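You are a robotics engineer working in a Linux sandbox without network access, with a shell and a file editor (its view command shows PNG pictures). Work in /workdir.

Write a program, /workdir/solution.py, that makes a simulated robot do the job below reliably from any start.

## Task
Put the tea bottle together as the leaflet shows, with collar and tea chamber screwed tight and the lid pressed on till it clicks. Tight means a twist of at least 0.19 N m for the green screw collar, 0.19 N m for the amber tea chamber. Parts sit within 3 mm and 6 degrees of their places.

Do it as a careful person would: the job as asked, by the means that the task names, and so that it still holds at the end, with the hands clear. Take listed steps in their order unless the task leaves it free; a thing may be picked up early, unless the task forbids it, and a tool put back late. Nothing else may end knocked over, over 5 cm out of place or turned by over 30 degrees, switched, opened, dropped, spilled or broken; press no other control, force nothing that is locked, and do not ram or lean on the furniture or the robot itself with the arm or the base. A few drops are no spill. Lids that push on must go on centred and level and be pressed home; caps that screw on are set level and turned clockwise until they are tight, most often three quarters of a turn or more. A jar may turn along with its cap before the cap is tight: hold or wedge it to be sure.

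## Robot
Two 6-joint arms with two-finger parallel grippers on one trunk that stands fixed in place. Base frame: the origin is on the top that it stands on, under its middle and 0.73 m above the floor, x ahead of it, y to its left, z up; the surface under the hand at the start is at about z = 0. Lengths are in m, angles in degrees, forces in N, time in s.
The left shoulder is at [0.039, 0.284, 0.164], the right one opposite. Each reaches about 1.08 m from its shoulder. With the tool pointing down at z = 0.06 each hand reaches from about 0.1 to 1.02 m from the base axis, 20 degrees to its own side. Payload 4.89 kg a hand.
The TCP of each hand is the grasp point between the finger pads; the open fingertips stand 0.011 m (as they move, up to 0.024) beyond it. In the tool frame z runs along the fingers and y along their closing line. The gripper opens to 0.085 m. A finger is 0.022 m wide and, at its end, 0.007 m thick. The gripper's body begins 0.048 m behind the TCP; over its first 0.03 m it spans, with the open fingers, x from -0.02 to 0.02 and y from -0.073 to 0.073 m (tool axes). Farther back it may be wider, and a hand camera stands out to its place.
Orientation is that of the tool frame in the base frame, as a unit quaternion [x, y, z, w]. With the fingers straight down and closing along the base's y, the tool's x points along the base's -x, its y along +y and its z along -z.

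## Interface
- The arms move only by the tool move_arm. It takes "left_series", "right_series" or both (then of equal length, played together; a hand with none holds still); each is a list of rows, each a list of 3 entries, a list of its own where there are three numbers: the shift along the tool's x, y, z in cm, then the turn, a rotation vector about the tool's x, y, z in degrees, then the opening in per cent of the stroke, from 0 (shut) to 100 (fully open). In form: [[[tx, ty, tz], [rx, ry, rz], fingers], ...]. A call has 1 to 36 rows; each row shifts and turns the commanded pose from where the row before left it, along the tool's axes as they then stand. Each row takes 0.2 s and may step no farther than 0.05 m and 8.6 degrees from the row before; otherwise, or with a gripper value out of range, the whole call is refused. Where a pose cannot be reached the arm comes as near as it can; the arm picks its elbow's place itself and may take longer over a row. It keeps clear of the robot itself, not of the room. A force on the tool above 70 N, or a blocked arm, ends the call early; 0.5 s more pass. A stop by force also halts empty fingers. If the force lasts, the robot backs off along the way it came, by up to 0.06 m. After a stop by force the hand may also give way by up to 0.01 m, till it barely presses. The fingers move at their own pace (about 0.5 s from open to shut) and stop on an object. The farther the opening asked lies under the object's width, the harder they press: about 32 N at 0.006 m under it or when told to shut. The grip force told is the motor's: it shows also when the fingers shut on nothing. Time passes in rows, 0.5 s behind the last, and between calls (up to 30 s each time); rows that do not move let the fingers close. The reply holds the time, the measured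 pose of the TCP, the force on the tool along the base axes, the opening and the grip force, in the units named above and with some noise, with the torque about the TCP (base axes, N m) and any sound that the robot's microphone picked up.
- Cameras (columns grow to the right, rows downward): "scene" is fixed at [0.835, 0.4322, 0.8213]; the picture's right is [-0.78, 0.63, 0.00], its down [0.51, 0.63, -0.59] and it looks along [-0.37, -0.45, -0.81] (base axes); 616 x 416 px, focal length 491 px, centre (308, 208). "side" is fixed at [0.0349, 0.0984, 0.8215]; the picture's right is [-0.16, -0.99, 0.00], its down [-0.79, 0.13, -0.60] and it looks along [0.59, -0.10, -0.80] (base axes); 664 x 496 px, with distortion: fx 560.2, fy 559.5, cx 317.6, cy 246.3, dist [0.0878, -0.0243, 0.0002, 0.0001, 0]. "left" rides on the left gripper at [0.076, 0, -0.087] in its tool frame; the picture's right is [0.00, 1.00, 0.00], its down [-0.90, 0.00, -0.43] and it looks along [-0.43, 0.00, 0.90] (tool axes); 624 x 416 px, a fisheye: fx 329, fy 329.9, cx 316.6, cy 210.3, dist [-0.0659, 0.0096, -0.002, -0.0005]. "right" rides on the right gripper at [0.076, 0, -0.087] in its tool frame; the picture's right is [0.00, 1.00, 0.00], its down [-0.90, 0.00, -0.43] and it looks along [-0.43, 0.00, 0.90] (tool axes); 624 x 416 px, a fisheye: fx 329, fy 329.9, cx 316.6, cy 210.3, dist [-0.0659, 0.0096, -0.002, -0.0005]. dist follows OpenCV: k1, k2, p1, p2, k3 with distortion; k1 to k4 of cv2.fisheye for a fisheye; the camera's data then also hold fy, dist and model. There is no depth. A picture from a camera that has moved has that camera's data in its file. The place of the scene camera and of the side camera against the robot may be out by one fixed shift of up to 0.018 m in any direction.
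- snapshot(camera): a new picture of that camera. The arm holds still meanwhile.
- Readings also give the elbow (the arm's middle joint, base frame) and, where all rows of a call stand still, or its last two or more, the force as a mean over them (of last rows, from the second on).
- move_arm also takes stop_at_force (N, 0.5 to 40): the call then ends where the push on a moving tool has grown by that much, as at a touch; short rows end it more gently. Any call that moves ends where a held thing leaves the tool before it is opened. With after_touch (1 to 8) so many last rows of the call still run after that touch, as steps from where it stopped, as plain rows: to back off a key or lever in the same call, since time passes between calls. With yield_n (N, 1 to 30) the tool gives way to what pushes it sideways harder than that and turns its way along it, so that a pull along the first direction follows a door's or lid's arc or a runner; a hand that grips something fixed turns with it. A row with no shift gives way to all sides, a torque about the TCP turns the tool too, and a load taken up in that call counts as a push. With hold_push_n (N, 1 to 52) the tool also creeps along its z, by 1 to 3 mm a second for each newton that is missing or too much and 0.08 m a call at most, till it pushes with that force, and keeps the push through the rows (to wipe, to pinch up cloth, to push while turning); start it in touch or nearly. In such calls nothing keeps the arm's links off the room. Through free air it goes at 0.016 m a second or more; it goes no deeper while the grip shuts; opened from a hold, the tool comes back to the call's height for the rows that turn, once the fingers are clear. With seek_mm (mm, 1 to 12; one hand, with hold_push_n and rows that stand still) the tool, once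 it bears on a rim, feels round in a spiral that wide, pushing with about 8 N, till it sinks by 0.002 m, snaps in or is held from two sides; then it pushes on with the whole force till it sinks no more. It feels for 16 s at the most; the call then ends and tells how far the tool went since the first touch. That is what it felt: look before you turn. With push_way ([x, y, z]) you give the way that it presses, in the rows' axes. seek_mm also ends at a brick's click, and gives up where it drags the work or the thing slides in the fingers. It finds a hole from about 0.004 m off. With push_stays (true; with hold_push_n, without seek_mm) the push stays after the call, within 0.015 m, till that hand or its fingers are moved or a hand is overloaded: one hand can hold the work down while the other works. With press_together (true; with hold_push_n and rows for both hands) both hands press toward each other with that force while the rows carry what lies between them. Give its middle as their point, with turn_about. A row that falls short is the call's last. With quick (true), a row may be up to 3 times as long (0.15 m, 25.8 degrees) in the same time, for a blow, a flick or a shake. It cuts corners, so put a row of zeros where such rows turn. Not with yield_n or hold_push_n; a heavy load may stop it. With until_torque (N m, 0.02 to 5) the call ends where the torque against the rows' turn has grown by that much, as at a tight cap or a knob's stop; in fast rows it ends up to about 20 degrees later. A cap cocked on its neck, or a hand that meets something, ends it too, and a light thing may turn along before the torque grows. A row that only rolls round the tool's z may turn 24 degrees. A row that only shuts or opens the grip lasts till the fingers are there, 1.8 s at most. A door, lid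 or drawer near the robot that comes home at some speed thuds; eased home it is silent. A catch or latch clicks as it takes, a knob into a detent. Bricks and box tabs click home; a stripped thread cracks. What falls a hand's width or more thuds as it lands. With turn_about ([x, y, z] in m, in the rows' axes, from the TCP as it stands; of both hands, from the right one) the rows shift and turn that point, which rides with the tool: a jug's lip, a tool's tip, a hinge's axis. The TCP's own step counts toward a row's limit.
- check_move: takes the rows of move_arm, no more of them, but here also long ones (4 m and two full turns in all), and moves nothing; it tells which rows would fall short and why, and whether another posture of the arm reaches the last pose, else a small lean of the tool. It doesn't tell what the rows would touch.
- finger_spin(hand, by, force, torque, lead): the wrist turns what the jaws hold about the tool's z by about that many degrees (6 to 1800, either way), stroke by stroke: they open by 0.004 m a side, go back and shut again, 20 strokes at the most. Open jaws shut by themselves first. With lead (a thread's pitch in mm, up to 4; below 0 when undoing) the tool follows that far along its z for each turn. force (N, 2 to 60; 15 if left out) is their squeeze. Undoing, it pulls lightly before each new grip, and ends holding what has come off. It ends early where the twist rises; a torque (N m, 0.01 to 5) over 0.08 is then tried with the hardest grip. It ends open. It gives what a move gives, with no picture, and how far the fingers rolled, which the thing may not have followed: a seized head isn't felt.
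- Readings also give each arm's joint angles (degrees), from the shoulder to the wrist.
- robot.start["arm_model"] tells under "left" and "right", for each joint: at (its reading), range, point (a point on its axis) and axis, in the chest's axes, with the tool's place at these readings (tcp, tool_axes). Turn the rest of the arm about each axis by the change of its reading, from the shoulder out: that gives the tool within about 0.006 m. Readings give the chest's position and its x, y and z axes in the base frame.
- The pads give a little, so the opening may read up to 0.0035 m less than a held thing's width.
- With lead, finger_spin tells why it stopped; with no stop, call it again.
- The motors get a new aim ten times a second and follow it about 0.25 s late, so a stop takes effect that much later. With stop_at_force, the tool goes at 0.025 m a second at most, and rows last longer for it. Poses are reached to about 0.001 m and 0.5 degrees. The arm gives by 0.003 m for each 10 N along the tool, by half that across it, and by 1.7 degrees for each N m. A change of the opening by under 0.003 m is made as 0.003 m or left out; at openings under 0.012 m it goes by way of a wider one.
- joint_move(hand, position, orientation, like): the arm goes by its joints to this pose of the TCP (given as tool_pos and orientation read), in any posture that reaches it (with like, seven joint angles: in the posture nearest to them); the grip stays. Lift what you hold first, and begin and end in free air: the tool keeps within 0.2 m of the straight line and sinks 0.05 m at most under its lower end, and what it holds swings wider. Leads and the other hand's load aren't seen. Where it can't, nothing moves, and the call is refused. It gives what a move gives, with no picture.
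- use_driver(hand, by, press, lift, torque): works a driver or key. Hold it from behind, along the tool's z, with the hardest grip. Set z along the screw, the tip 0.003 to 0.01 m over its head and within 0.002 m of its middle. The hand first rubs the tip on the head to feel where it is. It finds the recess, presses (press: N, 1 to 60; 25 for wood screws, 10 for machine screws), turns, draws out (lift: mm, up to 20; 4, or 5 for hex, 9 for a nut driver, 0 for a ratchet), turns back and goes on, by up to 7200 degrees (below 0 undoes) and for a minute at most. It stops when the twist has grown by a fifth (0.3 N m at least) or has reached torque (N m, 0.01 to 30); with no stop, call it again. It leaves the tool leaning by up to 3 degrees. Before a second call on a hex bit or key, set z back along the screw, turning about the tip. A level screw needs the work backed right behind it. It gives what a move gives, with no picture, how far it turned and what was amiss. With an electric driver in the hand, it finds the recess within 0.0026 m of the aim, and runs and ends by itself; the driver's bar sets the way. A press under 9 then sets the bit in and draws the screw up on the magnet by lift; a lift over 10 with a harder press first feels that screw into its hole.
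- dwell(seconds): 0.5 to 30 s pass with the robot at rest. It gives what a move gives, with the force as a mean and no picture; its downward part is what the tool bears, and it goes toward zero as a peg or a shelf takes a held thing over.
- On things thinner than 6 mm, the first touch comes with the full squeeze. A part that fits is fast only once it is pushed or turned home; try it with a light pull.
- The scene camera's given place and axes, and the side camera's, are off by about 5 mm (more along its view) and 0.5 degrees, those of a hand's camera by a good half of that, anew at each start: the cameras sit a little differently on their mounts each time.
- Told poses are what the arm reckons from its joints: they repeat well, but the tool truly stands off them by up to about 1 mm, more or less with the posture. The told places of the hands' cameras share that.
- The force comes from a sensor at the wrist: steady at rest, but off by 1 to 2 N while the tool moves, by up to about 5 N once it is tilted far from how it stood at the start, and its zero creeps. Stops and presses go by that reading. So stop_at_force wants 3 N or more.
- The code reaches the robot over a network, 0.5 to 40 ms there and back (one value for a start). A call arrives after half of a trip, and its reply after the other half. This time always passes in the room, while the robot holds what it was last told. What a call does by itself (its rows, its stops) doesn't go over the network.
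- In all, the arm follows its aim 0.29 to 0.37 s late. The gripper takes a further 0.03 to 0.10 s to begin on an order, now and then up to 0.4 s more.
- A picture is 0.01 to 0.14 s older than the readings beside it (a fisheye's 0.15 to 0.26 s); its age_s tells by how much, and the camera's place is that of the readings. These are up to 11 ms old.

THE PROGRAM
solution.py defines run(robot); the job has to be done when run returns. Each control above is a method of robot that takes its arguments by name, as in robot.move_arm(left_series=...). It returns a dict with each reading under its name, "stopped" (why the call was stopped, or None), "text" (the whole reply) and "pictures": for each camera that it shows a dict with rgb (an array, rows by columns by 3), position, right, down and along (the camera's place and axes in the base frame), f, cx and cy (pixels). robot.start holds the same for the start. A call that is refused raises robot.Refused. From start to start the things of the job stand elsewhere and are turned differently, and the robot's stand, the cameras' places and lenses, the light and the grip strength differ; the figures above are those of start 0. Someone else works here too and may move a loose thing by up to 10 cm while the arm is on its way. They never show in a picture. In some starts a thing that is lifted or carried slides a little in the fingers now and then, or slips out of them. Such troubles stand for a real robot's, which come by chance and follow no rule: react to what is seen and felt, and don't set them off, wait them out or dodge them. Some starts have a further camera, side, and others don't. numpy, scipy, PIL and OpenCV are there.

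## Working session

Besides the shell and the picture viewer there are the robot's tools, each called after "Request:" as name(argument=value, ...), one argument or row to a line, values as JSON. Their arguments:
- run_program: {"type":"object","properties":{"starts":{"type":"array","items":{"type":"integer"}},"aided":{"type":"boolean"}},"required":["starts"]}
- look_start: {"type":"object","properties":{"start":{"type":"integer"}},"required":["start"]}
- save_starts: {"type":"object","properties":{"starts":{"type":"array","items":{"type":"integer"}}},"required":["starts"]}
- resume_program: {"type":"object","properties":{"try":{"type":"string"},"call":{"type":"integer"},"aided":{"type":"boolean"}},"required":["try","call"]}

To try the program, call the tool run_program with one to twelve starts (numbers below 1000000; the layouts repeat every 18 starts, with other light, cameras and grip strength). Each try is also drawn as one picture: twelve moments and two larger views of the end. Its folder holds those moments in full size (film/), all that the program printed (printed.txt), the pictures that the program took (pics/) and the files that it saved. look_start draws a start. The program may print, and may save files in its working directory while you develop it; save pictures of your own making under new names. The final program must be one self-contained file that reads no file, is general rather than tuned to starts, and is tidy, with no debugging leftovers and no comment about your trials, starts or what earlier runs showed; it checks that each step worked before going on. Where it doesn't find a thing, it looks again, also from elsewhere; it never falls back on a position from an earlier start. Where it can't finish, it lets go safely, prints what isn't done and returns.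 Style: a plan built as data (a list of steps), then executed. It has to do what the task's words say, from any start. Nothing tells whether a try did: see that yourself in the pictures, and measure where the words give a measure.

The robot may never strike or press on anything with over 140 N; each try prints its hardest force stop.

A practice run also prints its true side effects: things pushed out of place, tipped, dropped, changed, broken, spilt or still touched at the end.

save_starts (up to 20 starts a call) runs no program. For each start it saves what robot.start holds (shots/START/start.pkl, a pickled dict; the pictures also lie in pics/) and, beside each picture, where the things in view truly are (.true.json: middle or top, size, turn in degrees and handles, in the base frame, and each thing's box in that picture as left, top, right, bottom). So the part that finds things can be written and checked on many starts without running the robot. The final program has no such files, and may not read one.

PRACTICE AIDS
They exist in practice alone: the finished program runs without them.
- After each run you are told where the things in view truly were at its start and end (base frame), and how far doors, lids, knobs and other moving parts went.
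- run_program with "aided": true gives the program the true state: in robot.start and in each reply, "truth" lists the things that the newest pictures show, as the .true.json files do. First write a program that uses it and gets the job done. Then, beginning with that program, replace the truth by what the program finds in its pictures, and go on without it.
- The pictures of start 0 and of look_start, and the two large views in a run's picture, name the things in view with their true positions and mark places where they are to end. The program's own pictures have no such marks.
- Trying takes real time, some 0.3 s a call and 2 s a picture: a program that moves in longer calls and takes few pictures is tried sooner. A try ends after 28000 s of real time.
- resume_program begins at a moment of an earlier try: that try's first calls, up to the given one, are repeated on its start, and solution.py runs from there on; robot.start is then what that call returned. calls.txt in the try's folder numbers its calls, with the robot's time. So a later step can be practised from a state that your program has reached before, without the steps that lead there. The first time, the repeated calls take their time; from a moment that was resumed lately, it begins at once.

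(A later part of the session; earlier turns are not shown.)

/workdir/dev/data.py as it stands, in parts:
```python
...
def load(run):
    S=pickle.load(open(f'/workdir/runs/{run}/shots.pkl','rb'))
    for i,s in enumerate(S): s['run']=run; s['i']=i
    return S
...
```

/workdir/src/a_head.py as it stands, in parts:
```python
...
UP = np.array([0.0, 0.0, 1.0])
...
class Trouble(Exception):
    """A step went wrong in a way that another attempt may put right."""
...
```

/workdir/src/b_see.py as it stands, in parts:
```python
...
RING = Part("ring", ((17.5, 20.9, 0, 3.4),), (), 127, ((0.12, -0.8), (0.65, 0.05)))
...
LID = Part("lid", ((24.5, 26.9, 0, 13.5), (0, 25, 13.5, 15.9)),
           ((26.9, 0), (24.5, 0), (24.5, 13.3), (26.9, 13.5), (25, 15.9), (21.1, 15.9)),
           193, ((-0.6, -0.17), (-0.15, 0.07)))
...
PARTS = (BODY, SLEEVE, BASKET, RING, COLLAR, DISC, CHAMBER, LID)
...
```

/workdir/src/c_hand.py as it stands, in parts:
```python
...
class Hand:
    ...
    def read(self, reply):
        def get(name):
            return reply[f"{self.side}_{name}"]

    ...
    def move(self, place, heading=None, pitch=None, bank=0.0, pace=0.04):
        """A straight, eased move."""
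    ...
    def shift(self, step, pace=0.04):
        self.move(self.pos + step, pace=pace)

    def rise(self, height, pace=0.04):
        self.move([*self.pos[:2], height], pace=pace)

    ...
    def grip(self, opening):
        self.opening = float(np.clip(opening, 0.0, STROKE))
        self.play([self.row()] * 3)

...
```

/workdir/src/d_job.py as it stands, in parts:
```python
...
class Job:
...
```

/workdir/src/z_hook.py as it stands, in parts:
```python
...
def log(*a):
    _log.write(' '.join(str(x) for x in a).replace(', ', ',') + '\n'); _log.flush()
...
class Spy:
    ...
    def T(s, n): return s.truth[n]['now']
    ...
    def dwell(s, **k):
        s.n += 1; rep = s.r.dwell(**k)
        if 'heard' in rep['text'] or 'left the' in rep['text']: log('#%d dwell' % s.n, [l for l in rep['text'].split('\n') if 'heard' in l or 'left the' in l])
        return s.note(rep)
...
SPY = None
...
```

Request:
run_program(
  starts=[1008,1009,1010,1011,1012,1013,1014,1015,1016,1017],
)

```text
start 1008: the program ran to its end; ended at 725 s after 529 calls; force stops 0; side effects: none; picture: runs/043_start1008/film.png
truly, at the start (base frame, m): tea bottle body middle [0.488, -0.027, 0.063], turned 101.0 degrees; teal grip sleeve middle [0.481, -0.234, 0.034], turned 92.0 degrees; steel strainer basket middle [0.478, -0.158, 0.038], turned 92.0 degrees; orange seal ring middle [0.578, -0.154, 0.021], turned 92.0 degrees; steel sieve disc middle [0.548, 0.235, 0.022], turned 94.0 degrees; green screw collar middle [0.553, 0.159, 0.028], turned 94.0 degrees; amber tea chamber middle [0.453, 0.152, 0.037], turned 94.0 degrees; tea bottle lid middle [0.448, 0.228, 0.015], turned 94.0 degrees; cream tea bottle tray middle [0.5, 0.194, 0.007], turned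 94.0 degrees; grey tea bottle tray middle [0.529, -0.194, 0.012], turned 92.0 degrees; tea bottle leaflet middle [0.201, 0.077, 0.133], turned 92.0 degrees
truly, at the end (base frame, m): tea bottle body middle [0.485, -0.029, 0.063], turned 71.0 degrees; teal grip sleeve middle [0.485, -0.028, 0.038], turned 92.0 degrees; steel strainer basket middle [0.485, -0.029, 0.107], turned 160.0 degrees; orange seal ring middle [0.486, -0.029, 0.129], turned 86.0 degrees; steel sieve disc middle [0.485, -0.029, 0.156], turned 48.0 degrees; green screw collar middle [0.485, -0.029, 0.134], turned 6.0 degrees; amber tea chamber middle [0.485, -0.029, 0.171], turned 62.0 degrees; tea bottle lid middle [0.485, -0.029, 0.201], turned 120.0 degrees; cream tea bottle tray middle [0.5, 0.194, 0.007], turned 94.0 degrees; grey tea bottle tray middle [0.529, -0.194, 0.012], turned 92.0 degrees; tea bottle leaflet middle [0.201, 0.077, 0.133], turned 92.0 degrees; yellow t-shirt middle [0.317, -0.535, 0.011], its own corners (two of the hem, then the upper outer ends) [[0.207, -0.563, 0.013], [0.208, -0.487, 0.008], [0.287, -0.469, 0.009], [0.288, -0.598, 0.011]], the middle of its top edge [0.205, -0.54, 0.009], 28% lying open
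the bottle is put together

start 1009: the program ran to its end; ended at 725 s after 506 calls; force stops 0; side effects: none; picture: runs/043_start1009/film.png
truly, at the start (base frame, m): tea bottle body middle [0.543, -0.083, 0.063], turned 100.0 degrees; teal grip sleeve middle [0.463, -0.289, 0.034], turned 87.0 degrees; steel strainer basket middle [0.468, -0.213, 0.038], turned 87.0 degrees; orange seal ring middle [0.568, -0.219, 0.021], turned 87.0 degrees; steel sieve disc middle [0.562, 0.185, 0.022], turned 90.0 degrees; green screw collar middle [0.561, 0.109, 0.028], turned 90.0 degrees; amber tea chamber middle [0.461, 0.11, 0.037], turned 90.0 degrees; tea bottle lid middle [0.462, 0.186, 0.015], turned 90.0 degrees; grey tea bottle tray middle [0.516, -0.254, 0.012], turned 87.0 degrees; cream tea bottle tray middle [0.511, 0.148, 0.007], turned 90.0 degrees; tea bottle leaflet middle [0.244, 0.074, 0.133], turned 85.0 degrees
truly, at the end (base frame, m): tea bottle body middle [0.55, -0.088, 0.063], turned 79.0 degrees; teal grip sleeve middle [0.551, -0.088, 0.038], turned 41.0 degrees; steel strainer basket middle [0.55, -0.088, 0.107], turned 78.0 degrees; orange seal ring middle [0.55, -0.088, 0.129], turned -12.0 degrees; steel sieve disc middle [0.55, -0.088, 0.156], turned 123.0 degrees; green screw collar middle [0.55, -0.088, 0.134], turned 78.0 degrees; amber tea chamber middle [0.55, -0.088, 0.171], turned 53.0 degrees; tea bottle lid middle [0.55, -0.088, 0.201], turned 144.0 degrees; grey tea bottle tray middle [0.516, -0.254, 0.012], turned 87.0 degrees; cream tea bottle tray middle [0.511, 0.148, 0.007], turned 90.0 degrees; tea bottle leaflet middle [0.244, 0.074, 0.133], turned 85.0 degrees
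the bottle is put together

start 1010: the program ran to its end; ended at 680 s after 495 calls; force stops 0; side effects: none; picture: runs/043_start1010/film.png
truly, at the start (base frame, m): tea bottle body middle [0.501, -0.013, 0.063], turned 121.0 degrees; teal grip sleeve middle [0.465, -0.235, 0.034], turned 97.0 degrees; steel strainer basket middle [0.456, -0.159, 0.038], turned 97.0 degrees; orange seal ring middle [0.555, -0.146, 0.021], turned 97.0 degrees; steel sieve disc middle [0.564, 0.234, 0.022], turned 98.0 degrees; green screw collar middle [0.575, 0.159, 0.028], turned 98.0 degrees; amber tea chamber middle [0.476, 0.146, 0.037], turned 98.0 degrees; tea bottle lid middle [0.465, 0.221, 0.015], turned 98.0 degrees; cream tea bottle tray middle [0.52, 0.19, 0.007], turned 98.0 degrees; grey tea bottle tray middle [0.51, -0.19, 0.012], turned 97.0 degrees; tea bottle leaflet middle [0.24, -0.068, 0.133], turned 76.0 degrees
truly, at the end (base frame, m): tea bottle body middle [0.515, -0.017, 0.063], turned 86.0 degrees; teal grip sleeve middle [0.515, -0.017, 0.038], turned 61.0 degrees; steel strainer basket middle [0.515, -0.017, 0.106], turned 76.0 degrees; orange seal ring middle [0.515, -0.017, 0.129], turned 2.0 degrees; steel sieve disc middle [0.515, -0.017, 0.156], turned 87.0 degrees; green screw collar middle [0.515, -0.017, 0.134], turned -62.0 degrees; amber tea chamber middle [0.515, -0.017, 0.171], turned 56.0 degrees; tea bottle lid middle [0.515, -0.017, 0.201], turned 111.0 degrees; grey tea bottle tray middle [0.51, -0.191, 0.012], turned 97.0 degrees; cream tea bottle tray middle [0.52, 0.19, 0.007], turned 98.0 degrees; tea bottle leaflet middle [0.24, -0.068, 0.133], turned 76.0 degrees; yellow t-shirt middle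 [0.317, -0.535, 0.011], its own corners (two of the hem, then the upper outer ends) [[0.207, -0.563, 0.013], [0.208, -0.487, 0.008], [0.287, -0.469, 0.009], [0.288, -0.598, 0.011]], the middle of its top edge [0.205, -0.54, 0.009], 28% lying open
the bottle is put together

start 1011: the program ran to its end; ended at 722 s after 504 calls; force stops 0; side effects: none; picture: runs/043_start1011/film.png
truly, at the start (base frame, m): tea bottle body middle [0.186, 0.005, 0.063], turned -65.0 degrees; teal grip sleeve middle [0.264, 0.227, 0.034], turned -100.0 degrees; steel strainer basket middle [0.251, 0.152, 0.038], turned -100.0 degrees; orange seal ring middle [0.153, 0.169, 0.021], turned -100.0 degrees; steel sieve disc middle [0.124, -0.231, 0.022], turned -89.0 degrees; green screw collar middle [0.122, -0.155, 0.028], turned -89.0 degrees; amber tea chamber middle [0.222, -0.153, 0.037], turned -89.0 degrees; tea bottle lid middle [0.224, -0.229, 0.015], turned -89.0 degrees; tea bottle leaflet middle [0.526, 0.037, 0.133], turned -101.0 degrees
truly, at the end (base frame, m): tea bottle body middle [0.184, 0.018, 0.063], turned -173.0 degrees; teal grip sleeve middle [0.184, 0.018, 0.038], turned 113.0 degrees; steel strainer basket middle [0.184, 0.017, 0.107], turned 127.0 degrees; orange seal ring middle [0.183, 0.017, 0.129], turned 157.0 degrees; steel sieve disc middle [0.184, 0.018, 0.156], turned -157.0 degrees; green screw collar middle [0.184, 0.018, 0.134], turned 161.0 degrees; amber tea chamber middle [0.184, 0.018, 0.171], turned -121.0 degrees; tea bottle lid middle [0.184, 0.018, 0.201], turned -117.0 degrees; tea bottle leaflet middle [0.526, 0.037, 0.133], turned -101.0 degrees; yellow t-shirt middle [0.383, 0.535, 0.011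], its own corners (two of the hem, then the upper outer ends) [[0.493, 0.563, 0.013], [0.492, 0.487, 0.008], [0.413, 0.469, 0.009], [0.412, 0.598, 0.011]], the middle of its top edge [0.495, 0.54, 0.009], 28% lying open; grey tea bottle tray middle [0.208, 0.198, 0.012], turned -100.0 degrees
the bottle is put together

start 1012: the program ran to its end; ended at 682 s after 482 calls; force stops 0; side effects: none; picture: runs/043_start1012/film.png
truly, at the start (base frame, m): tea bottle body middle [0.44, -0.064, 0.063], turned 115.0 degrees; teal grip sleeve middle [0.423, -0.289, 0.034], turned 91.0 degrees; steel strainer basket middle [0.421, -0.213, 0.038], turned 91.0 degrees; orange seal ring middle [0.521, -0.211, 0.021], turned 91.0 degrees; steel sieve disc middle [0.495, 0.188, 0.022], turned 94.0 degrees; green screw collar middle [0.5, 0.112, 0.028], turned 94.0 degrees; amber tea chamber middle [0.4, 0.106, 0.037], turned 94.0 degrees; tea bottle lid middle [0.395, 0.182, 0.015], turned 94.0 degrees; grey tea bottle tray middle [0.472, -0.25, 0.012], turned 91.0 degrees; cream tea bottle tray middle [0.448, 0.147, 0.007], turned 94.0 degrees; tea bottle leaflet middle [0.176, -0.099, 0.133], turned 96.0 degrees
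truly, at the end (base frame, m): tea bottle body middle [0.46, -0.07, 0.063], turned 35.0 degrees; teal grip sleeve middle [0.459, -0.071, 0.038], turned -5.0 degrees; steel strainer basket middle [0.459, -0.071, 0.106], turned 23.0 degrees; orange seal ring middle [0.459, -0.071, 0.129], turned -54.0 degrees; steel sieve disc middle [0.46, -0.07, 0.156], turned 12.0 degrees; green screw collar middle [0.46, -0.07, 0.134], turned -131.0 degrees; amber tea chamber middle [0.46, -0.07, 0.171], turned 47.0 degrees; tea bottle lid middle [0.46, -0.07, 0.201], turned 100.0 degrees; grey tea bottle tray middle [0.472, -0.25, 0.012], turned 91.0 degrees; cream tea bottle tray middle [0.448, 0.147, 0.007], turned 94.0 degrees; tea bottle leaflet middle [0.176, -0.099, 0.133], turned 96.0 degrees
the bottle is put together

start 1013: the program ran to its end; ended at 733 s after 510 calls; force stops 0; side effects: none; picture: runs/043_start1013/film.png
truly, at the start (base frame, m): tea bottle body middle [0.485, -0.037, 0.063], turned 84.0 degrees; teal grip sleeve middle [0.456, -0.275, 0.034], turned 81.0 degrees; steel strainer basket middle [0.468, -0.2, 0.038], turned 81.0 degrees; orange seal ring middle [0.567, -0.216, 0.021], turned 81.0 degrees; steel sieve disc middle [0.556, 0.187, 0.022], turned 103.0 degrees; green screw collar middle [0.573, 0.112, 0.028], turned 103.0 degrees; amber tea chamber middle [0.476, 0.09, 0.037], turned 103.0 degrees; tea bottle lid middle [0.459, 0.164, 0.015], turned 103.0 degrees; grey tea bottle tray middle [0.511, -0.245, 0.012], turned 81.0 degrees; cream tea bottle tray middle [0.516, 0.138, 0.007], turned 103.0 degrees; tea bottle leaflet middle [0.244, -0.148, 0.133], turned 100.0 degrees
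truly, at the end (base frame, m): tea bottle body middle [0.498, -0.039, 0.063], turned 19.0 degrees; teal grip sleeve middle [0.498, -0.039, 0.038], turned 16.0 degrees; steel strainer basket middle [0.498, -0.039, 0.107], turned 26.0 degrees; orange seal ring middle [0.499, -0.039, 0.129], turned 100.0 degrees; steel sieve disc middle [0.498, -0.039, 0.156], turned 16.0 degrees; green screw collar middle [0.498, -0.039, 0.134], turned -80.0 degrees; amber tea chamber middle [0.498, -0.039, 0.171], turned 67.0 degrees; tea bottle lid middle [0.498, -0.039, 0.201], turned 114.0 degrees; grey tea bottle tray middle [0.511, -0.245, 0.012], turned 81.0 degrees; tea bottle leaflet middle [0.244, -0.148, 0.133], turned 100.0 degrees; cream tea bottle tray middle [0.516, 0.138, 0.007], turned 103.0 degrees
the bottle is put together

start 1014: the program ran to its end; ended at 673 s after 490 calls; force stops 0; side effects: none; picture: runs/043_start1014/film.png
truly, at the start (base frame, m): tea bottle body middle [0.47, -0.03, 0.063], turned 107.0 degrees; teal grip sleeve middle [0.457, -0.216, 0.034], turned 78.0 degrees; steel strainer basket middle [0.473, -0.142, 0.038], turned 78.0 degrees; orange seal ring middle [0.571, -0.163, 0.021], turned 78.0 degrees; steel sieve disc middle [0.58, 0.238, 0.022], turned 90.0 degrees; green screw collar middle [0.58, 0.162, 0.028], turned 90.0 degrees; amber tea chamber middle [0.48, 0.162, 0.037], turned 90.0 degrees; tea bottle lid middle [0.48, 0.238, 0.015], turned 90.0 degrees; grey tea bottle tray middle [0.514, -0.189, 0.012], turned 78.0 degrees; cream tea bottle tray middle [0.53, 0.2, 0.007], turned 90.0 degrees
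truly, at the end (base frame, m): tea bottle body middle [0.479, -0.026, 0.063], turned 79.0 degrees; teal grip sleeve middle [0.478, -0.026, 0.038], turned 82.0 degrees; steel strainer basket middle [0.479, -0.027, 0.106], turned 49.0 degrees; orange seal ring middle [0.48, -0.027, 0.129], turned 35.0 degrees; steel sieve disc middle [0.479, -0.026, 0.156], turned 41.0 degrees; green screw collar middle [0.479, -0.026, 0.134], turned -1.0 degrees; amber tea chamber middle [0.479, -0.026, 0.171], turned 58.0 degrees; tea bottle lid middle [0.479, -0.026, 0.201], turned 101.0 degrees; cream tea bottle tray middle [0.53, 0.2, 0.007], turned 90.0 degrees; grey tea bottle tray middle [0.514, -0.189, 0.012], turned 78.0 degrees; tea bottle leaflet middle [0.227, 0.1, 0.133], turned 74.0 degrees; yellow t-shirt middle [0.317, -0.535, 0.011], its own corners (two of the hem, then the upper outer ends) [[0.207, -0.563, 0.013], [0.208, -0.487, 0.008], [0.287, -0.469, 0.009], [0.288, -0.598, 0.011]], the middle of its top edge [0.205, -0.54, 0.009], 28% lying open
the bottle is put together

start 1015: the program ran to its end; ended at 832 s after 588 calls; force stops 0; side effects: none; picture: runs/043_start1015/film.png
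truly, at the start (base frame, m): tea bottle body middle [0.184, 0.04, 0.063], turned -54.0 degrees; teal grip sleeve middle [0.238, 0.235, 0.034], turned -94.0 degrees; steel strainer basket middle [0.233, 0.159, 0.038], turned -94.0 degrees; orange seal ring middle [0.133, 0.166, 0.021], turned -94.0 degrees; steel sieve disc middle [0.143, -0.234, 0.022], turned -91.0 degrees; green screw collar middle [0.145, -0.158, 0.028], turned -91.0 degrees; amber tea chamber middle [0.245, -0.16, 0.037], turned -91.0 degrees; tea bottle lid middle [0.243, -0.236, 0.015], turned -91.0 degrees; tea bottle leaflet middle [0.478, -0.06, 0.133], turned -105.0 degrees
truly, at the end (base frame, m): tea bottle body middle [0.189, 0.038, 0.063], turned -93.0 degrees; teal grip sleeve middle [0.189, 0.038, 0.038], turned -166.0 degrees; steel strainer basket middle [0.189, 0.037, 0.106], turned -64.0 degrees; orange seal ring middle [0.189, 0.037, 0.129], turned -3.0 degrees; steel sieve disc middle [0.189, 0.038, 0.155], turned -60.0 degrees; green screw collar middle [0.189, 0.038, 0.134], turned -164.0 degrees; amber tea chamber middle [0.189, 0.038, 0.171], turned -75.0 degrees; tea bottle lid middle [0.189, 0.038, 0.201], turned -93.0 degrees; tea bottle leaflet middle [0.478, -0.06, 0.133], turned -105.0 degrees; yellow t-shirt middle [0.383, 0.535, 0.011], its own corners (two of the hem, then the upper outer ends) [[0.493, 0.563, 0.013], [0.492, 0.487, 0.008], [0.413, 0.469, 0.009], [0.413, 0.598, 0.011]], the middle of its top edge [0.495, 0.54, 0.009], 28% lying open
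the bottle is put together

start 1016: the program ran to its end; ended at 747 s after 520 calls; force stops 0; side effects: none; picture: runs/043_start1016/film.png
truly, at the start (base frame, m): tea bottle body middle [0.2, -0.014, 0.063], turned -128.0 degrees; teal grip sleeve middle [0.226, 0.235, 0.034], turned -92.0 degrees; steel strainer basket middle [0.223, 0.159, 0.038], turned -92.0 degrees; orange seal ring middle [0.124, 0.163, 0.021], turned -92.0 degrees; steel sieve disc middle [0.14, -0.227, 0.022], turned -92.0 degrees; green screw collar middle [0.143, -0.151, 0.028], turned -92.0 degrees; amber tea chamber middle [0.242, -0.155, 0.037], turned -92.0 degrees; tea bottle lid middle [0.24, -0.231, 0.015], turned -92.0 degrees; tea bottle leaflet middle [0.484, 0.014, 0.133], turned -71.0 degrees
truly, at the end (base frame, m): tea bottle body middle [0.194, -0.009, 0.063], turned -144.0 degrees; teal grip sleeve middle [0.194, -0.009, 0.038], turned -145.0 degrees; steel strainer basket middle [0.194, -0.008, 0.106], turned 164.0 degrees; orange seal ring middle [0.194, -0.008, 0.129], turned -139.0 degrees; steel sieve disc middle [0.194, -0.009, 0.156], turned -106.0 degrees; green screw collar middle [0.194, -0.009, 0.134], turned -142.0 degrees; amber tea chamber middle [0.194, -0.009, 0.171], turned -73.0 degrees; tea bottle lid middle [0.194, -0.009, 0.201], turned -129.0 degrees; tea bottle leaflet middle [0.484, 0.014, 0.133], turned -71.0 degrees; yellow t-shirt middle [0.383, 0.535, 0.011], its own corners (two of the hem, then the upper outer ends) [[0.493, 0.563, 0.013], [0.492, 0.487, 0.008], [0.413, 0.469, 0.009], [0.413, 0.598, 0.011]], the middle of its top edge [0.495, 0.54, 0.009], 28% lying open
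the bottle is put together

start 1017: the program ran to its end; ended at 700 s after 516 calls; force stops 0; side effects: none; picture: runs/043_start1017/film.png
truly, at the start (base frame, m): tea bottle body middle [0.203, -0.028, 0.063], turned -96.0 degrees; teal grip sleeve middle [0.234, 0.233, 0.034], turned -85.0 degrees; steel strainer basket middle [0.24, 0.157, 0.038], turned -85.0 degrees; orange seal ring middle [0.141, 0.15, 0.021], turned -85.0 degrees; steel sieve disc middle [0.124, -0.228, 0.022], turned -89.0 degrees; green screw collar middle [0.123, -0.152, 0.028], turned -89.0 degrees; amber tea chamber middle [0.222, -0.149, 0.037], turned -89.0 degrees; tea bottle lid middle [0.224, -0.225, 0.015], turned -89.0 degrees; tea bottle leaflet middle [0.491, -0.093, 0.133], turned -72.0 degrees
truly, at the end (base frame, m): tea bottle body middle [0.207, -0.011, 0.063], turned 171.0 degrees; teal grip sleeve middle [0.207, -0.011, 0.038], turned 149.0 degrees; steel strainer basket middle [0.207, -0.01, 0.106], turned 155.0 degrees; orange seal ring middle [0.207, -0.01, 0.129], turned -163.0 degrees; steel sieve disc middle [0.207, -0.011, 0.156], turned -118.0 degrees; green screw collar middle [0.207, -0.011, 0.134], turned 139.0 degrees; amber tea chamber middle [0.207, -0.011, 0.171], turned -104.0 degrees; tea bottle lid middle [0.207, -0.011, 0.201], turned -82.0 degrees; tea bottle leaflet middle [0.491, -0.093, 0.133], turned -72.0 degrees; yellow t-shirt middle [0.383, 0.535, 0.011], its own corners (two of the hem, then the upper outer ends) [[0.493, 0.563, 0.013], [0.492, 0.487, 0.008], [0.413, 0.469, 0.009], [0.413, 0.598, 0.011]], the middle of its top edge [0.495, 0.54, 0.009], 28% lying open
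the bottle is put together
```

```bash
ls /workdir/runs/043_start1008
```

```text
calls.txt
film
film.png
pics
printed.txt
solution.py
```

View /workdir/runs/043_start1015/film.png

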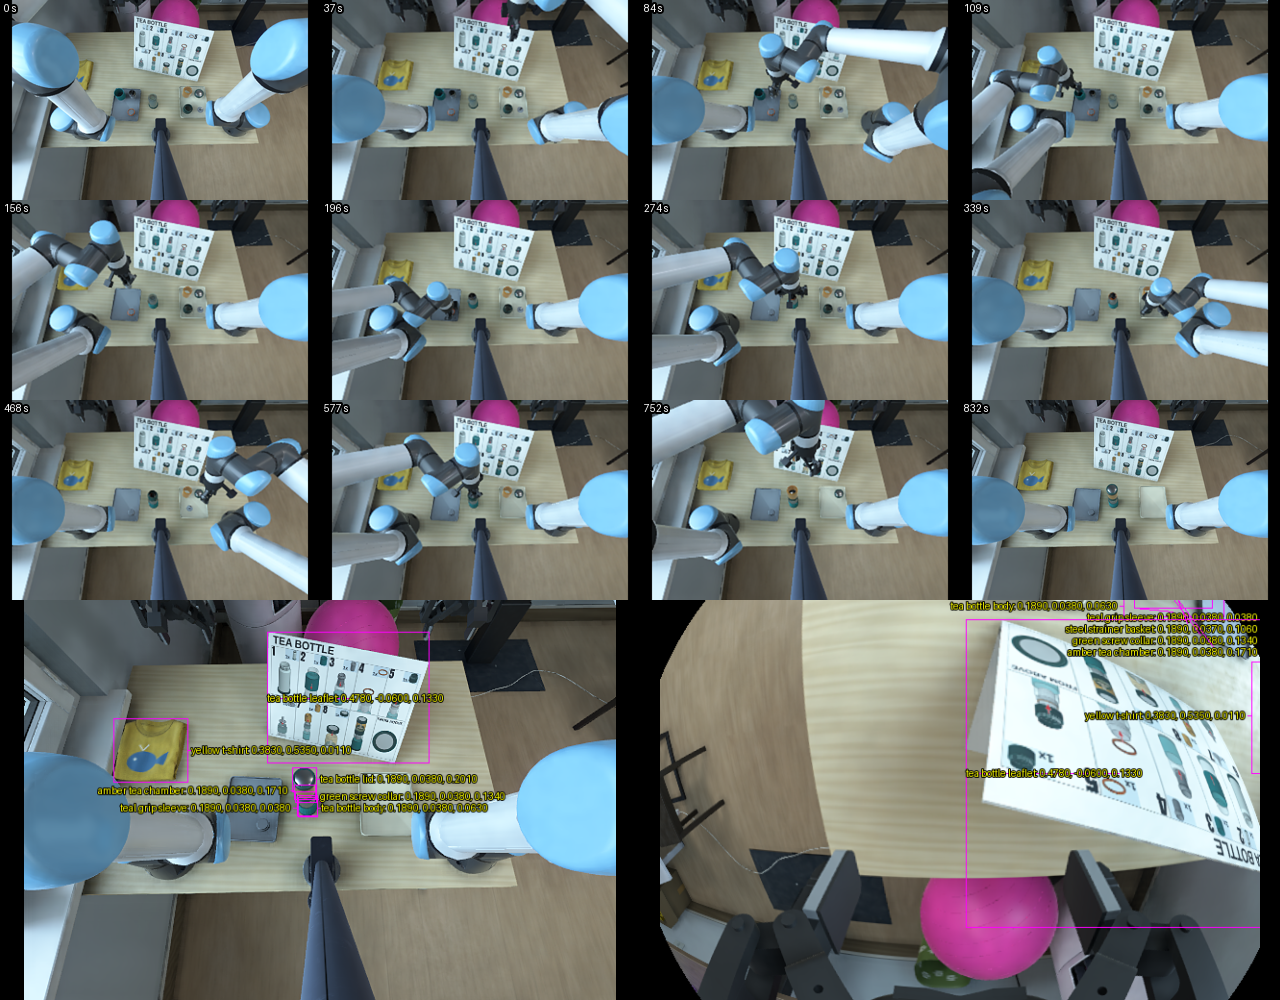

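```bash
cd /workdir; cp -r src src_ctx8b; cp solution.py good_043.py; tail -3 runs/043_start1015/calls.txt; cat runs/043_start1015/printed.txt; ls runs/043_start1015/pics | tail -3; ls runs/043_start1015/film | tail -4; du -sh runs; df -h . | tail -1
```

```text
586 825.8 s snapshot
587 827.7 s move_arm
588 831.8 s move_arm
the bottle is put together
633_right.png
636_right.json
636_right.png
08_468s.png
09_577s.png
10_752s.png
11_832s.png
6.6G	runs
/dev/vda        252G  8.6G   73G  11% /
```

```bash
cd /workdir; cat > src/x9.py <<'E'

_line_up, _dropped = Job.line_up, {}
def line_up(self):
    part, hand = self.load.part, self.hand
    if not _dropped:
        _dropped['rng'] = rng = np.random.default_rng(int(abs(self.homes[LID].xy).sum() * 1e7))
        _dropped['want'] = [PARTS[1:][i] for i in rng.choice(7, 4, replace=False)]
    rng = _dropped['rng']
    if part in _dropped['want'] and _dropped.get(part, 0) < 2:
        xy = hand.pos[:2] + (self.axis - hand.pos[:2]) * rng.uniform(0, 0.45)
        hand.rise(0.25); hand.move([*xy, 0.25]); z = rng.uniform(0.12, 0.24) if np.linalg.norm(xy - self.axis) > 0.15 else 0.25
        hand.move([*xy, z], None, rng.uniform(5, 25))
        hand.grip(self.load.grip.clear if part is not RING else 0.06); hand.shift(0.03 * UP); hand.read(self.robot.dwell(seconds=2)); hand.shift(0.01 * UP)
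        t = SPY.T(part.name); log('RESULT dropped', part.name, t['centre'], t['tilt'])
        _dropped[part] = _dropped.get(part, 0) + (2 if t['tilt'] > 5 or part is RING else 1)
        hand.dropped = True
        raise Trouble('test drop')
    return _line_up(self)
Job.line_up = line_up
E
./b.sh a_head.py b_see.py c_hand.py d_job.py x9.py; cat dev/fin.py
```

```text
import sys,glob,pickle,re,numpy as np
for d in sorted(glob.glob('/workdir/runs/'+sys.argv[1])):
    L=open(d+'/log.txt').read()
    S=pickle.load(open(d+'/shots.pkl','rb')); t=S[-1]['truth']
    tq=[m for m in re.findall(r'ut=0.36\|.*? T(\S+) .*',L)]
    ok=['torque' in m for m in re.findall(r'ut=0.36\|.*',L)]
    print(d.split('/')[-1],{n[:3]:t[n]['tilt'] for n in t if n in('disc','ring','basket','lid','collar','chamber','sleeve') and t[n]['tilt']},'T',tq,ok,'knob',re.findall(r'> knob_offset\s+(\S+ true \S+)',L),'snap',L.count('snap"')+L.count('heard: snap'),re.findall(r'cpu \d+',L), L.count('====='))
```

Request:
run_program(
  starts=[500,501,502,503,504,505],
  aided=true,
)

```text
start 500: the program ran to its end; ended at 1329 s after 830 calls; force stops 0; side effects: none; picture: runs/044_start500/film.png
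truly, at the start (base frame, m): tea bottle body middle [0.492, 0.008, 0.063], turned 119.0 degrees; teal grip sleeve middle [0.476, -0.229, 0.034], turned 89.0 degrees; steel strainer basket middle [0.477, -0.153, 0.038], turned 89.0 degrees; orange seal ring middle [0.577, -0.155, 0.021], turned 89.0 degrees; steel sieve disc middle [0.58, 0.238, 0.022], turned 90.0 degrees; green screw collar middle [0.58, 0.162, 0.028], turned 90.0 degrees; amber tea chamber middle [0.48, 0.162, 0.037], turned 90.0 degrees; tea bottle lid middle [0.48, 0.238, 0.015], turned 90.0 degrees; grey tea bottle tray middle [0.526, -0.192, 0.012], turned 89.0 degrees; cream tea bottle tray middle [0.53, 0.2, 0.007], turned 90.0 degrees
truly, at the end (base frame, m): tea bottle body middle [0.493, 0.011, 0.063], turned 73.0 degrees; teal grip sleeve middle [0.493, 0.011, 0.038], turned 24.0 degrees; steel strainer basket middle [0.494, 0.011, 0.107], turned -144.0 degrees; orange seal ring middle [0.494, 0.01, 0.129], turned 92.0 degrees; steel sieve disc middle [0.493, 0.011, 0.156], turned 37.0 degrees; green screw collar middle [0.493, 0.011, 0.134], turned -23.0 degrees; amber tea chamber middle [0.493, 0.011, 0.171], turned 52.0 degrees; tea bottle lid middle [0.493, 0.011, 0.201], turned 77.0 degrees; cream tea bottle tray middle [0.53, 0.2, 0.007], turned 90.0 degrees; grey tea bottle tray middle [0.526, -0.192, 0.012], turned 89.0 degrees; yellow t-shirt middle [0.317, -0.535, 0.011], its own corners (two of the hem, then the upper outer ends) [[0.207, -0.563, 0.013], [0.208, -0.487, 0.008], [0.287, -0.469, 0.009], [0.288, -0.598, 0.011]], the middle of its top edge [0.205, -0.54, 0.009], 28% lying open
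hang the basket in the body: test drop
lay the ring on the basket: test drop
set the collar on the body: test drop
set the collar on the body: test drop
set the lid on the chamber: test drop
set the lid on the chamber: test drop
the bottle is put together

start 501: the program ran to its end; ended at 3213 s after 1584 calls; force stops 0; side effects: none; picture: runs/044_start501/film.png
truly, at the start (base frame, m): tea bottle body middle [0.505, -0.035, 0.063], turned 67.0 degrees; teal grip sleeve middle [0.451, -0.235, 0.034], turned 85.0 degrees; steel strainer basket middle [0.458, -0.159, 0.038], turned 85.0 degrees; orange seal ring middle [0.558, -0.168, 0.021], turned 85.0 degrees; steel sieve disc middle [0.549, 0.245, 0.022], turned 97.0 degrees; green screw collar middle [0.558, 0.17, 0.028], turned 97.0 degrees; amber tea chamber middle [0.459, 0.158, 0.037], turned 97.0 degrees; tea bottle lid middle [0.45, 0.233, 0.015], turned 97.0 degrees; grey tea bottle tray middle [0.505, -0.202, 0.012], turned 85.0 degrees; cream tea bottle tray middle [0.504, 0.201, 0.007], turned 97.0 degrees; tea bottle leaflet middle [0.219, 0.065, 0.133], turned 83.0 degrees
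truly, at the end (base frame, m): tea bottle body middle [0.506, -0.028, 0.063], turned 47.0 degrees; teal grip sleeve middle [0.506, -0.028, 0.038], turned 40.0 degrees; steel strainer basket middle [0.505, -0.029, 0.107], turned 77.0 degrees; orange seal ring middle [0.506, -0.029, 0.129], turned 41.0 degrees; steel sieve disc middle [0.506, -0.028, 0.156], turned 118.0 degrees; green screw collar middle [0.506, -0.028, 0.134], turned 141.0 degrees; amber tea chamber middle [0.506, -0.028, 0.171], turned 29.0 degrees; tea bottle lid middle [0.506, -0.028, 0.201], turned 41.0 degrees; grey tea bottle tray middle [0.504, -0.201, 0.012], turned 85.0 degrees; cream tea bottle tray middle [0.504, 0.201, 0.007], turned 97.0 degrees; tea bottle leaflet middle [0.219, 0.065, 0.133], turned 83.0 degrees; yellow t-shirt middle [0.317, -0.535, 0.011], its own corners (two of the hem, then the upper outer ends) [[0.207, -0.563, 0.013], [0.208, -0.487, 0.008], [0.287, -0.469, 0.009], [0.288, -0.598, 0.011]], the middle of its top edge [0.205, -0.54, 0.009], 28% lying open
lay the ring on the basket: test drop
set the collar on the body: test drop
set the collar on the body: the collar is nowhere to be seen
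set the collar on the body: the collar doesn't go onto the bottle
set the collar on the body: the collar is nowhere to be seen
set the collar on the body: the collar is nowhere to be seen
set the collar on the body: the collar is nowhere to be seen
set the collar on the body: the collar is nowhere to be seen
lay the disc in the collar: test drop
lay the disc in the collar: the fingers met something on their way down to the disc
lay the disc in the collar: the fingers met something on their way down to the disc
lay the disc in the collar: the fingers met something on their way down to the disc
lay the disc in the collar: the fingers met something on their way down to the disc
set the lid on the chamber: test drop
set the lid on the chamber: test drop
the bottle is put together

start 502: the program ran to its end; ended at 1369 s after 799 calls; force stops 0; side effects: none; picture: runs/044_start502/film.png
truly, at the start (base frame, m): tea bottle body middle [0.171, 0.011, 0.063], turned -76.0 degrees; teal grip sleeve middle [0.257, 0.22, 0.034], turned -98.0 degrees; steel strainer basket middle [0.246, 0.145, 0.038], turned -98.0 degrees; orange seal ring middle [0.147, 0.159, 0.021], turned -98.0 degrees; steel sieve disc middle [0.129, -0.23, 0.022], turned -92.0 degrees; green screw collar middle [0.132, -0.154, 0.028], turned -92.0 degrees; amber tea chamber middle [0.232, -0.158, 0.037], turned -92.0 degrees; tea bottle lid middle [0.229, -0.234, 0.015], turned -92.0 degrees; tea bottle leaflet middle [0.479, -0.049, 0.133], turned -106.0 degrees
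truly, at the end (base frame, m): tea bottle body middle [0.177, 0.007, 0.063], turned -118.0 degrees; teal grip sleeve middle [0.177, 0.007, 0.038], turned 174.0 degrees; steel strainer basket middle [0.178, 0.006, 0.107], turned -179.0 degrees; orange seal ring middle [0.177, 0.005, 0.129], turned -97.0 degrees; steel sieve disc middle [0.157, -0.041, 0.011], turned -154.0 degrees; green screw collar middle [0.177, 0.007, 0.134], turned -105.0 degrees; amber tea chamber middle [0.232, -0.158, 0.037], turned -92.0 degrees; tea bottle lid middle [0.229, -0.234, 0.015], turned -92.0 degrees; tea bottle leaflet middle [0.479, -0.049, 0.133], turned -106.0 degrees; yellow t-shirt middle [0.383, 0.535, 0.011], its own corners (two of the hem, then the upper outer ends) [[0.493, 0.563, 0.013], [0.492, 0.487, 0.008], [0.413, 0.469, 0.009], [0.412, 0.598, 0.011]], the middle of its top edge [0.495, 0.54, 0.009], 28% lying open
calibrate the left camera: the left camera's views of the body don't agree
lay the ring on the basket: test drop
lay the ring on the basket: the ring doesn't show in the fingers
lay the ring on the basket: the ring doesn't show in the fingers
set the collar on the body: test drop
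lay the disc in the collar: test drop
lay the disc in the collar: test drop
lay the disc in the collar: the fingers met something on their way down to the disc
lay the disc in the collar: the fingers missed the disc
lay the disc in the collar: the fingers missed the disc
lay the disc in the collar: the fingers missed the disc
lay the disc in the collar: the fingers missed the disc
lay the disc in the collar: the fingers missed the disc
not done: lay the disc in the collar; set the chamber on the collar; screw the chamber tight; see that the disc is still level; set the lid on the chamber; press the lid home

start 503: the program ran to its end; ended at 2257 s after 1409 calls; force stops 1, the hardest at 84 N; side effects: none; picture: runs/044_start503/film.png
truly, at the start (base frame, m): tea bottle body middle [0.19, 0.036, 0.063], turned -59.0 degrees; teal grip sleeve middle [0.22, 0.238, 0.034], turned -90.0 degrees; steel strainer basket middle [0.22, 0.162, 0.038], turned -90.0 degrees; orange seal ring middle [0.12, 0.162, 0.021], turned -90.0 degrees; steel sieve disc middle [0.15, -0.24, 0.022], turned -81.0 degrees; green screw collar middle [0.137, -0.165, 0.028], turned -81.0 degrees; amber tea chamber middle [0.236, -0.148, 0.037], turned -81.0 degrees; tea bottle lid middle [0.248, -0.223, 0.015], turned -81.0 degrees; tea bottle leaflet middle [0.474, 0.119, 0.133], turned -76.0 degrees
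truly, at the end (base frame, m): tea bottle body middle [0.194, 0.037, 0.063], turned -65.0 degrees; teal grip sleeve middle [0.194, 0.037, 0.038], turned -49.0 degrees; steel strainer basket middle [0.195, 0.037, 0.107], turned -119.0 degrees; orange seal ring middle [0.195, 0.036, 0.129], turned -104.0 degrees; steel sieve disc middle [0.195, 0.037, 0.156], turned -51.0 degrees; green screw collar middle [0.194, 0.037, 0.134], turned 107.0 degrees; amber tea chamber middle [0.194, 0.037, 0.171], turned 99.0 degrees; tea bottle lid middle [0.194, 0.037, 0.201], turned -132.0 degrees; tea bottle leaflet middle [0.474, 0.119, 0.133], turned -76.0 degrees; yellow t-shirt middle [0.383, 0.535, 0.011], its own corners (two of the hem, then the upper outer ends) [[0.493, 0.563, 0.013], [0.492, 0.487, 0.008], [0.413, 0.469, 0.009], [0.413, 0.598, 0.011]], the middle of its top edge [0.495, 0.54, 0.009], 28% lying open
slide the sleeve onto the body: test drop
slide the sleeve onto the body: test drop
lay the ring on the basket: the ring doesn't come off its post
lay the ring on the basket: the ring doesn't show in the fingers
set the collar on the body: test drop
set the chamber on the collar: test drop
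set the chamber on the collar: test drop
set the lid on the chamber: a part slipped out of the fingers
set the lid on the chamber: test drop
set the lid on the chamber: a part slipped out of the fingers
set the lid on the chamber: the lid isn't on the bottle
set the lid on the chamber: the left hand was stopped on its way
set the lid on the chamber: the lid isn't on the bottle
set the lid on the chamber: test drop
the bottle is put together

start 504: the program ran to its end; ended at 1147 s after 556 calls; force stops 0; side effects: none; picture: runs/044_start504/film.png
truly, at the start (base frame, m): tea bottle body middle [0.488, -0.027, 0.063], turned 101.0 degrees; teal grip sleeve middle [0.481, -0.234, 0.034], turned 92.0 degrees; steel strainer basket middle [0.478, -0.158, 0.038], turned 92.0 degrees; orange seal ring middle [0.578, -0.154, 0.021], turned 92.0 degrees; steel sieve disc middle [0.548, 0.235, 0.022], turned 94.0 degrees; green screw collar middle [0.553, 0.159, 0.028], turned 94.0 degrees; amber tea chamber middle [0.453, 0.152, 0.037], turned 94.0 degrees; tea bottle lid middle [0.448, 0.228, 0.015], turned 94.0 degrees; grey tea bottle tray middle [0.529, -0.194, 0.012], turned 92.0 degrees; cream tea bottle tray middle [0.5, 0.194, 0.007], turned 94.0 degrees
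truly, at the end (base frame, m): tea bottle body middle [0.488, -0.027, 0.063], turned 101.0 degrees; teal grip sleeve middle [0.467, -0.157, 0.034], turned 97.0 degrees; steel strainer basket middle [0.472, -0.158, 0.038], turned 92.0 degrees; orange seal ring middle [0.578, -0.154, 0.021], turned 92.0 degrees; steel sieve disc middle [0.548, 0.235, 0.022], turned 94.0 degrees; green screw collar middle [0.553, 0.159, 0.028], turned 94.0 degrees; amber tea chamber middle [0.453, 0.152, 0.037], turned 94.0 degrees; tea bottle lid middle [0.448, 0.228, 0.015], turned 94.0 degrees; cream tea bottle tray middle [0.5, 0.194, 0.007], turned 94.0 degrees; grey tea bottle tray middle [0.529, -0.194, 0.012], turned 92.0 degrees; tea bottle leaflet middle [0.201, 0.077, 0.133], turned 92.0 degrees; yellow t-shirt middle [0.317, -0.535, 0.011], its own corners (two of the hem, then the upper outer ends) [[0.207, -0.563, 0.013], [0.208, -0.487, 0.008], [0.287, -0.469, 0.009], [0.288, -0.598, 0.011]], the middle of its top edge [0.205, -0.54, 0.009], 28% lying open
calibrate the right camera: the right camera's views of the body don't agree
slide the sleeve onto the body: test drop
slide the sleeve onto the body: the sleeve is nowhere to be seen
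slide the sleeve onto the body: the sleeve is nowhere to be seen
slide the sleeve onto the body: the sleeve is nowhere to be seen
slide the sleeve onto the body: the sleeve is nowhere to be seen
slide the sleeve onto the body: the sleeve is nowhere to be seen
slide the sleeve onto the body: the sleeve is nowhere to be seen
slide the sleeve onto the body: the sleeve is nowhere to be seen
not done: slide the sleeve onto the body; hang the basket in the body; lay the ring on the basket; push the ring down; set the collar on the body; screw the collar tight; lay the disc in the collar; set the chamber on the collar; screw the chamber tight; see that the disc is still level; set the lid on the chamber; press the lid home

start 505: the program ran to its end; ended at 1590 s after 976 calls; force stops 0; side effects: none; picture: runs/044_start505/film.png
truly, at the start (base frame, m): tea bottle body middle [0.543, -0.083, 0.063], turned 100.0 degrees; teal grip sleeve middle [0.463, -0.289, 0.034], turned 87.0 degrees; steel strainer basket middle [0.468, -0.213, 0.038], turned 87.0 degrees; orange seal ring middle [0.568, -0.219, 0.021], turned 87.0 degrees; steel sieve disc middle [0.562, 0.185, 0.022], turned 90.0 degrees; green screw collar middle [0.561, 0.109, 0.028], turned 90.0 degrees; amber tea chamber middle [0.461, 0.11, 0.037], turned 90.0 degrees; tea bottle lid middle [0.462, 0.186, 0.015], turned 90.0 degrees; grey tea bottle tray middle [0.516, -0.254, 0.012], turned 87.0 degrees; cream tea bottle tray middle [0.511, 0.148, 0.007], turned 90.0 degrees
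truly, at the end (base frame, m): tea bottle body middle [0.547, -0.085, 0.063], turned 78.0 degrees; teal grip sleeve middle [0.548, -0.085, 0.038], turned -35.0 degrees; steel strainer basket middle [0.547, -0.086, 0.107], turned 77.0 degrees; orange seal ring middle [0.548, -0.086, 0.129], turned -1.0 degrees; steel sieve disc middle [0.547, -0.085, 0.156], turned -5.0 degrees; green screw collar middle [0.547, -0.085, 0.134], turned -131.0 degrees; amber tea chamber middle [0.547, -0.085, 0.171], turned 142.0 degrees; tea bottle lid middle [0.547, -0.085, 0.201], turned 145.0 degrees; grey tea bottle tray middle [0.516, -0.254, 0.012], turned 87.0 degrees; cream tea bottle tray middle [0.511, 0.148, 0.007], turned 90.0 degrees; tea bottle leaflet middle [0.244, 0.074, 0.133], turned 85.0 degrees
slide the sleeve onto the body: test drop
set the collar on the body: test drop
lay the disc in the collar: test drop
lay the disc in the collar: test drop
lay the disc in the collar: the disc doesn't go onto the bottle
set the chamber on the collar: test drop
set the chamber on the collar: test drop
the bottle is put together
```

```bash
cd /workdir; cat > rr.sh <<'E'
for d in runs/$1*; do echo $d; grep -h 'RESULT\|PRINT\|Error\|^-- hand_over\|^-- set_down\|~ leaflet\|> search' $d/log.txt | grep -v 'test drop' | sed -E 's/RESULT |PRINT |     > |     //; s/search ([a-z]+) \[.*\] tilt/search \1 t/; s/ +/ /g' | cut -c1-100 | uniq | tr '\n' ';'; echo; done
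E
sh rr.sh 044; python3 dev/fin.py '044*' | cut -c1-200
```

```text
runs/044_start500
dropped basket [0.452,-0.185,0.025] 85;search basket t 85.4 sc 0.43 ERR [0.4 1.5 1.3] ttilt 85;-- hand_over ;dropped ring [0.538,-0.087,0.002] 0;search ring t 0.3 sc 0.66 ERR [-0.1 1.3 0.2] ttilt 0;dropped collar [0.563,0.16,0.028] 0;search collar t 0.9 sc 0.56 ERR [-0.9 -2. 0.9] ttilt 0;dropped collar [0.536,0.255,0.033] 90;search collar t 90.1 sc 0.55 ERR [-1. -1.6 0.1] ttilt 90;-- hand_over ;dropped lid [0.477,0.234,0.015] 0;search lid t 0.4 sc 0.61 ERR [-0.6 -1.4 0.9] ttilt 0;dropped lid [0.482,0.188,0.015] 0;search lid t 0.5 sc 0.61 ERR [-0.9 -1.2 0.2] ttilt 0;the bottle is put together;
runs/044_start501
dropped ring [0.505,-0.199,0.009] 180;search ring t 0.0 sc 0.68 ERR [-0.3 0.8 -0.1] ttilt 180;dropped collar [0.509,0.259,0.033] 106;set the collar on the body: the collar is nowhere to be seen;search collar t 105.2 sc 0.44 ERR [0.3 0.1 0.7] ttilt 106;-- hand_over ;set the collar on the body: the collar doesn't go onto the bottle;-- set_down ;set the collar on the body: the collar is nowhere to be seen;search collar t 0.9 sc 0.39 ERR [-0.6 0.2 0. ] ttilt 0;dropped disc [0.502,0.136,0.027] 18;search disc t 20.3 sc 0.44 ERR [-0.4 0.3 -0.4] ttilt 18;lay the disc in the collar: the fingers met something on their way down to the disc;search chamber t 88.8 sc 0.45 ERR [ 0.4 -0.4 -0.3] ttilt 90;-- hand_over ;dropped lid [0.451,0.223,0.015] 0;search lid t 0.9 sc 0.63 ERR [ 0.5 -0.2 0.7] ttilt 0;dropped lid [0.453,0.205,0.015] 0;search lid t 0.5 sc 0.63 ERR [ 0.2 -0.1 0.6] ttilt 0;the bottle is put together;
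runs/044_start502
calibrate the left camera: the left camera's views of the body don't agree;dropped ring [0.146,0.085,0.002] 180;search ring t 1.1 sc 0.62 ERR [ 1. -1.6 -0.2] ttilt 180;lay the ring on the basket: the ring doesn't show in the fingers;-- set_down ;search ring t 0.0 sc 0.61 ERR [ 0.4 -1.2 -0.4] ttilt 180;lay the ring on the basket: the ring doesn't show in the fingers;-- set_down ;search ring t 0.0 sc 0.59 ERR [ 0.3 -1.2 -0.3] ttilt 180;dropped collar [0.067,-0.094,0.021] 179;search collar t 178.4 sc 0.44 ERR [-0.4 -0.8 1.3] ttilt 179;-- hand_over ;dropped disc [0.153,-0.146,0.022] 0;search disc t 1.2 sc 0.47 ERR [-0.8 -0.2 -0.6] ttilt 0;dropped disc [0.157,-0.041,0.011] 115;search disc t 113.9 sc 0.35 ERR [-1. 0.1 0.9] ttilt 115;lay the disc in the collar: the fingers met something on their way down to the disc;lay the disc in the collar: the fingers missed the disc;not done: lay the disc in the collar; set the chamber on the collar; screw the chamber tight; see th;
runs/044_start503
dropped sleeve [0.211,0.227,0.034] 0;search sleeve t 0.4 sc 0.61 ERR [-0.1 2. 1.4] ttilt 0;dropped sleeve [0.184,0.203,0.035] 90;search sleeve t 89.7 sc 0.55 ERR [0.5 2. 0.5] ttilt 90;-- set_down ;search sleeve t 89.6 sc 0.62 ERR [0.2 1.7 0.8] ttilt 90;-- set_down ;search sleeve t 89.7 sc 0.59 ERR [0.5 1.9 0.9] ttilt 90;-- set_down ;search sleeve t 0.4 sc 0.61 ERR [0.6 1.6 1.2] ttilt 180;search ring t 32.3 sc 0.65 ERR [1.4 2.4 1.1] ttilt 32;lay the ring on the basket: the ring doesn't come off its post;lay the ring on the basket: the ring doesn't show in the fingers;-- set_down ;search ring t 34.3 sc 0.64 ERR [-2.1 3.8 2.2] ttilt 32;dropped collar [0.148,-0.118,0.116] 22;search collar t 179.3 sc 0.50 ERR [-55.1 79.3 -94.7] ttilt 22;-- hand_over ;dropped chamber [0.224,-0.146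,0.037] 0;search chamber t 0.1 sc 0.46 ERR [ 0.2 -1.3 0.8] ttilt 0;dropped chamber [0.179,-0.197,0.033] 90;search chamber t 89.2 sc 0.48 ERR [-0.1 -1.7 0.1] ttilt 90;-- hand_over ;set the lid on the chamber: a part slipped out of the fingers;search lid t 179.1 sc 0.60 ERR [-0.2 -1. -0.1] ttilt 180;-- hand_over ;dropped lid [0.276,0.014,0.008] 0;search lid t 0.7 sc 0.58 ERR [0.9 2.2 0.4] ttilt 0;set the lid on the chamber: a part slipped out of the fingers;set the lid on the chamber: the lid isn't on the bottle;search lid t 91.6 sc 0.45 ERR [1.7 1.5 2.6] ttilt 90;set the lid on the chamber: the left hand was stopped on its way;set the lid on the chamber: the lid isn't on the bottle;search lid t 88.7 sc 0.54 ERR [ 0.7 2.3 -3.7] ttilt 90;-- hand_over ;dropped lid [0.256,-0.047,0.008] 0;search lid t 1.0 sc 0.61 ERR [ 0.1 -1. -0.2] ttilt 0;the bottle is put together;
runs/044_start504
calibrate the right camera: the right camera's views of the body don't agree;dropped sleeve [0.467,-0.157,0.034] 0;slide the sleeve onto the body: the sleeve is nowhere to be seen;not done: slide the sleeve onto the body; hang the basket in the body; lay the ring on the basket; p;
runs/044_start505
dropped sleeve [0.454,-0.296,0.035] 90;search sleeve t 90.0 sc 0.59 ERR [0.8 1.3 0.2] ttilt 90;-- set_down ;search sleeve t 8.6 sc 0.62 ERR [0.7 0.9 0.6] ttilt 171;dropped collar [0.454,-0.145,0.026] 90;search collar t 90.1 sc 0.54 ERR [1. 0.6 0.1] ttilt 90;-- hand_over ;dropped disc [0.56,0.167,0.022] 0;search disc t 6.2 sc 0.47 ERR [-2.8 0.5 -2. ] ttilt 0;dropped disc [0.523,0.135,0.018] 115;search disc t 112.6 sc 0.43 ERR [-2. -0.3 0.3] ttilt 115;-- hand_over ;lay the disc in the collar: the disc doesn't go onto the bottle;-- set_down ;search disc t 3.9 sc 0.48 ERR [-0.9 0.8 0.7] ttilt 0;dropped chamber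 [0.351,-0.14,0.03] 0;search chamber t 0.4 sc 0.41 ERR [ 0.9 1. -0.8] ttilt 0;dropped chamber [0.474,-0.278,0.033] 90;search chamber t 89.9 sc 0.48 ERR [0.8 1.1 0.2] ttilt 90;-- hand_over ;the bottle is put together;
044_start500 {'dis': 3} T ['-0.02', '-0.04'] [True, True] knob ['3.2 true 8', '1.7 true 8', '2.0 true 8', '0.8 true 3'] snap 1 ['cpu 109'] 21
044_start501 {'rin': 180, 'dis': 1} T ['-0.04', '-0.06'] [True, True] knob ['0.3 true 1'] snap 1 ['cpu 739'] 30
044_start502 {'rin': 180, 'dis': 115} T ['0.00'] [True] knob [] snap 0 ['cpu 137'] 22
044_start503 {'sle': 180, 'dis': 2} T ['-0.06', '-0.05'] [True, True] knob ['0.7 true 3'] snap 1 ['cpu 214'] 27
044_start504 {} T [] [] knob [] snap 0 ['cpu 297'] 12
044_start505 {'sle': 180, 'dis': 2} T ['-0.02', '-0.01'] [True, True] knob ['0.4 true 2'] snap 1 ['cpu 166'] 23
```

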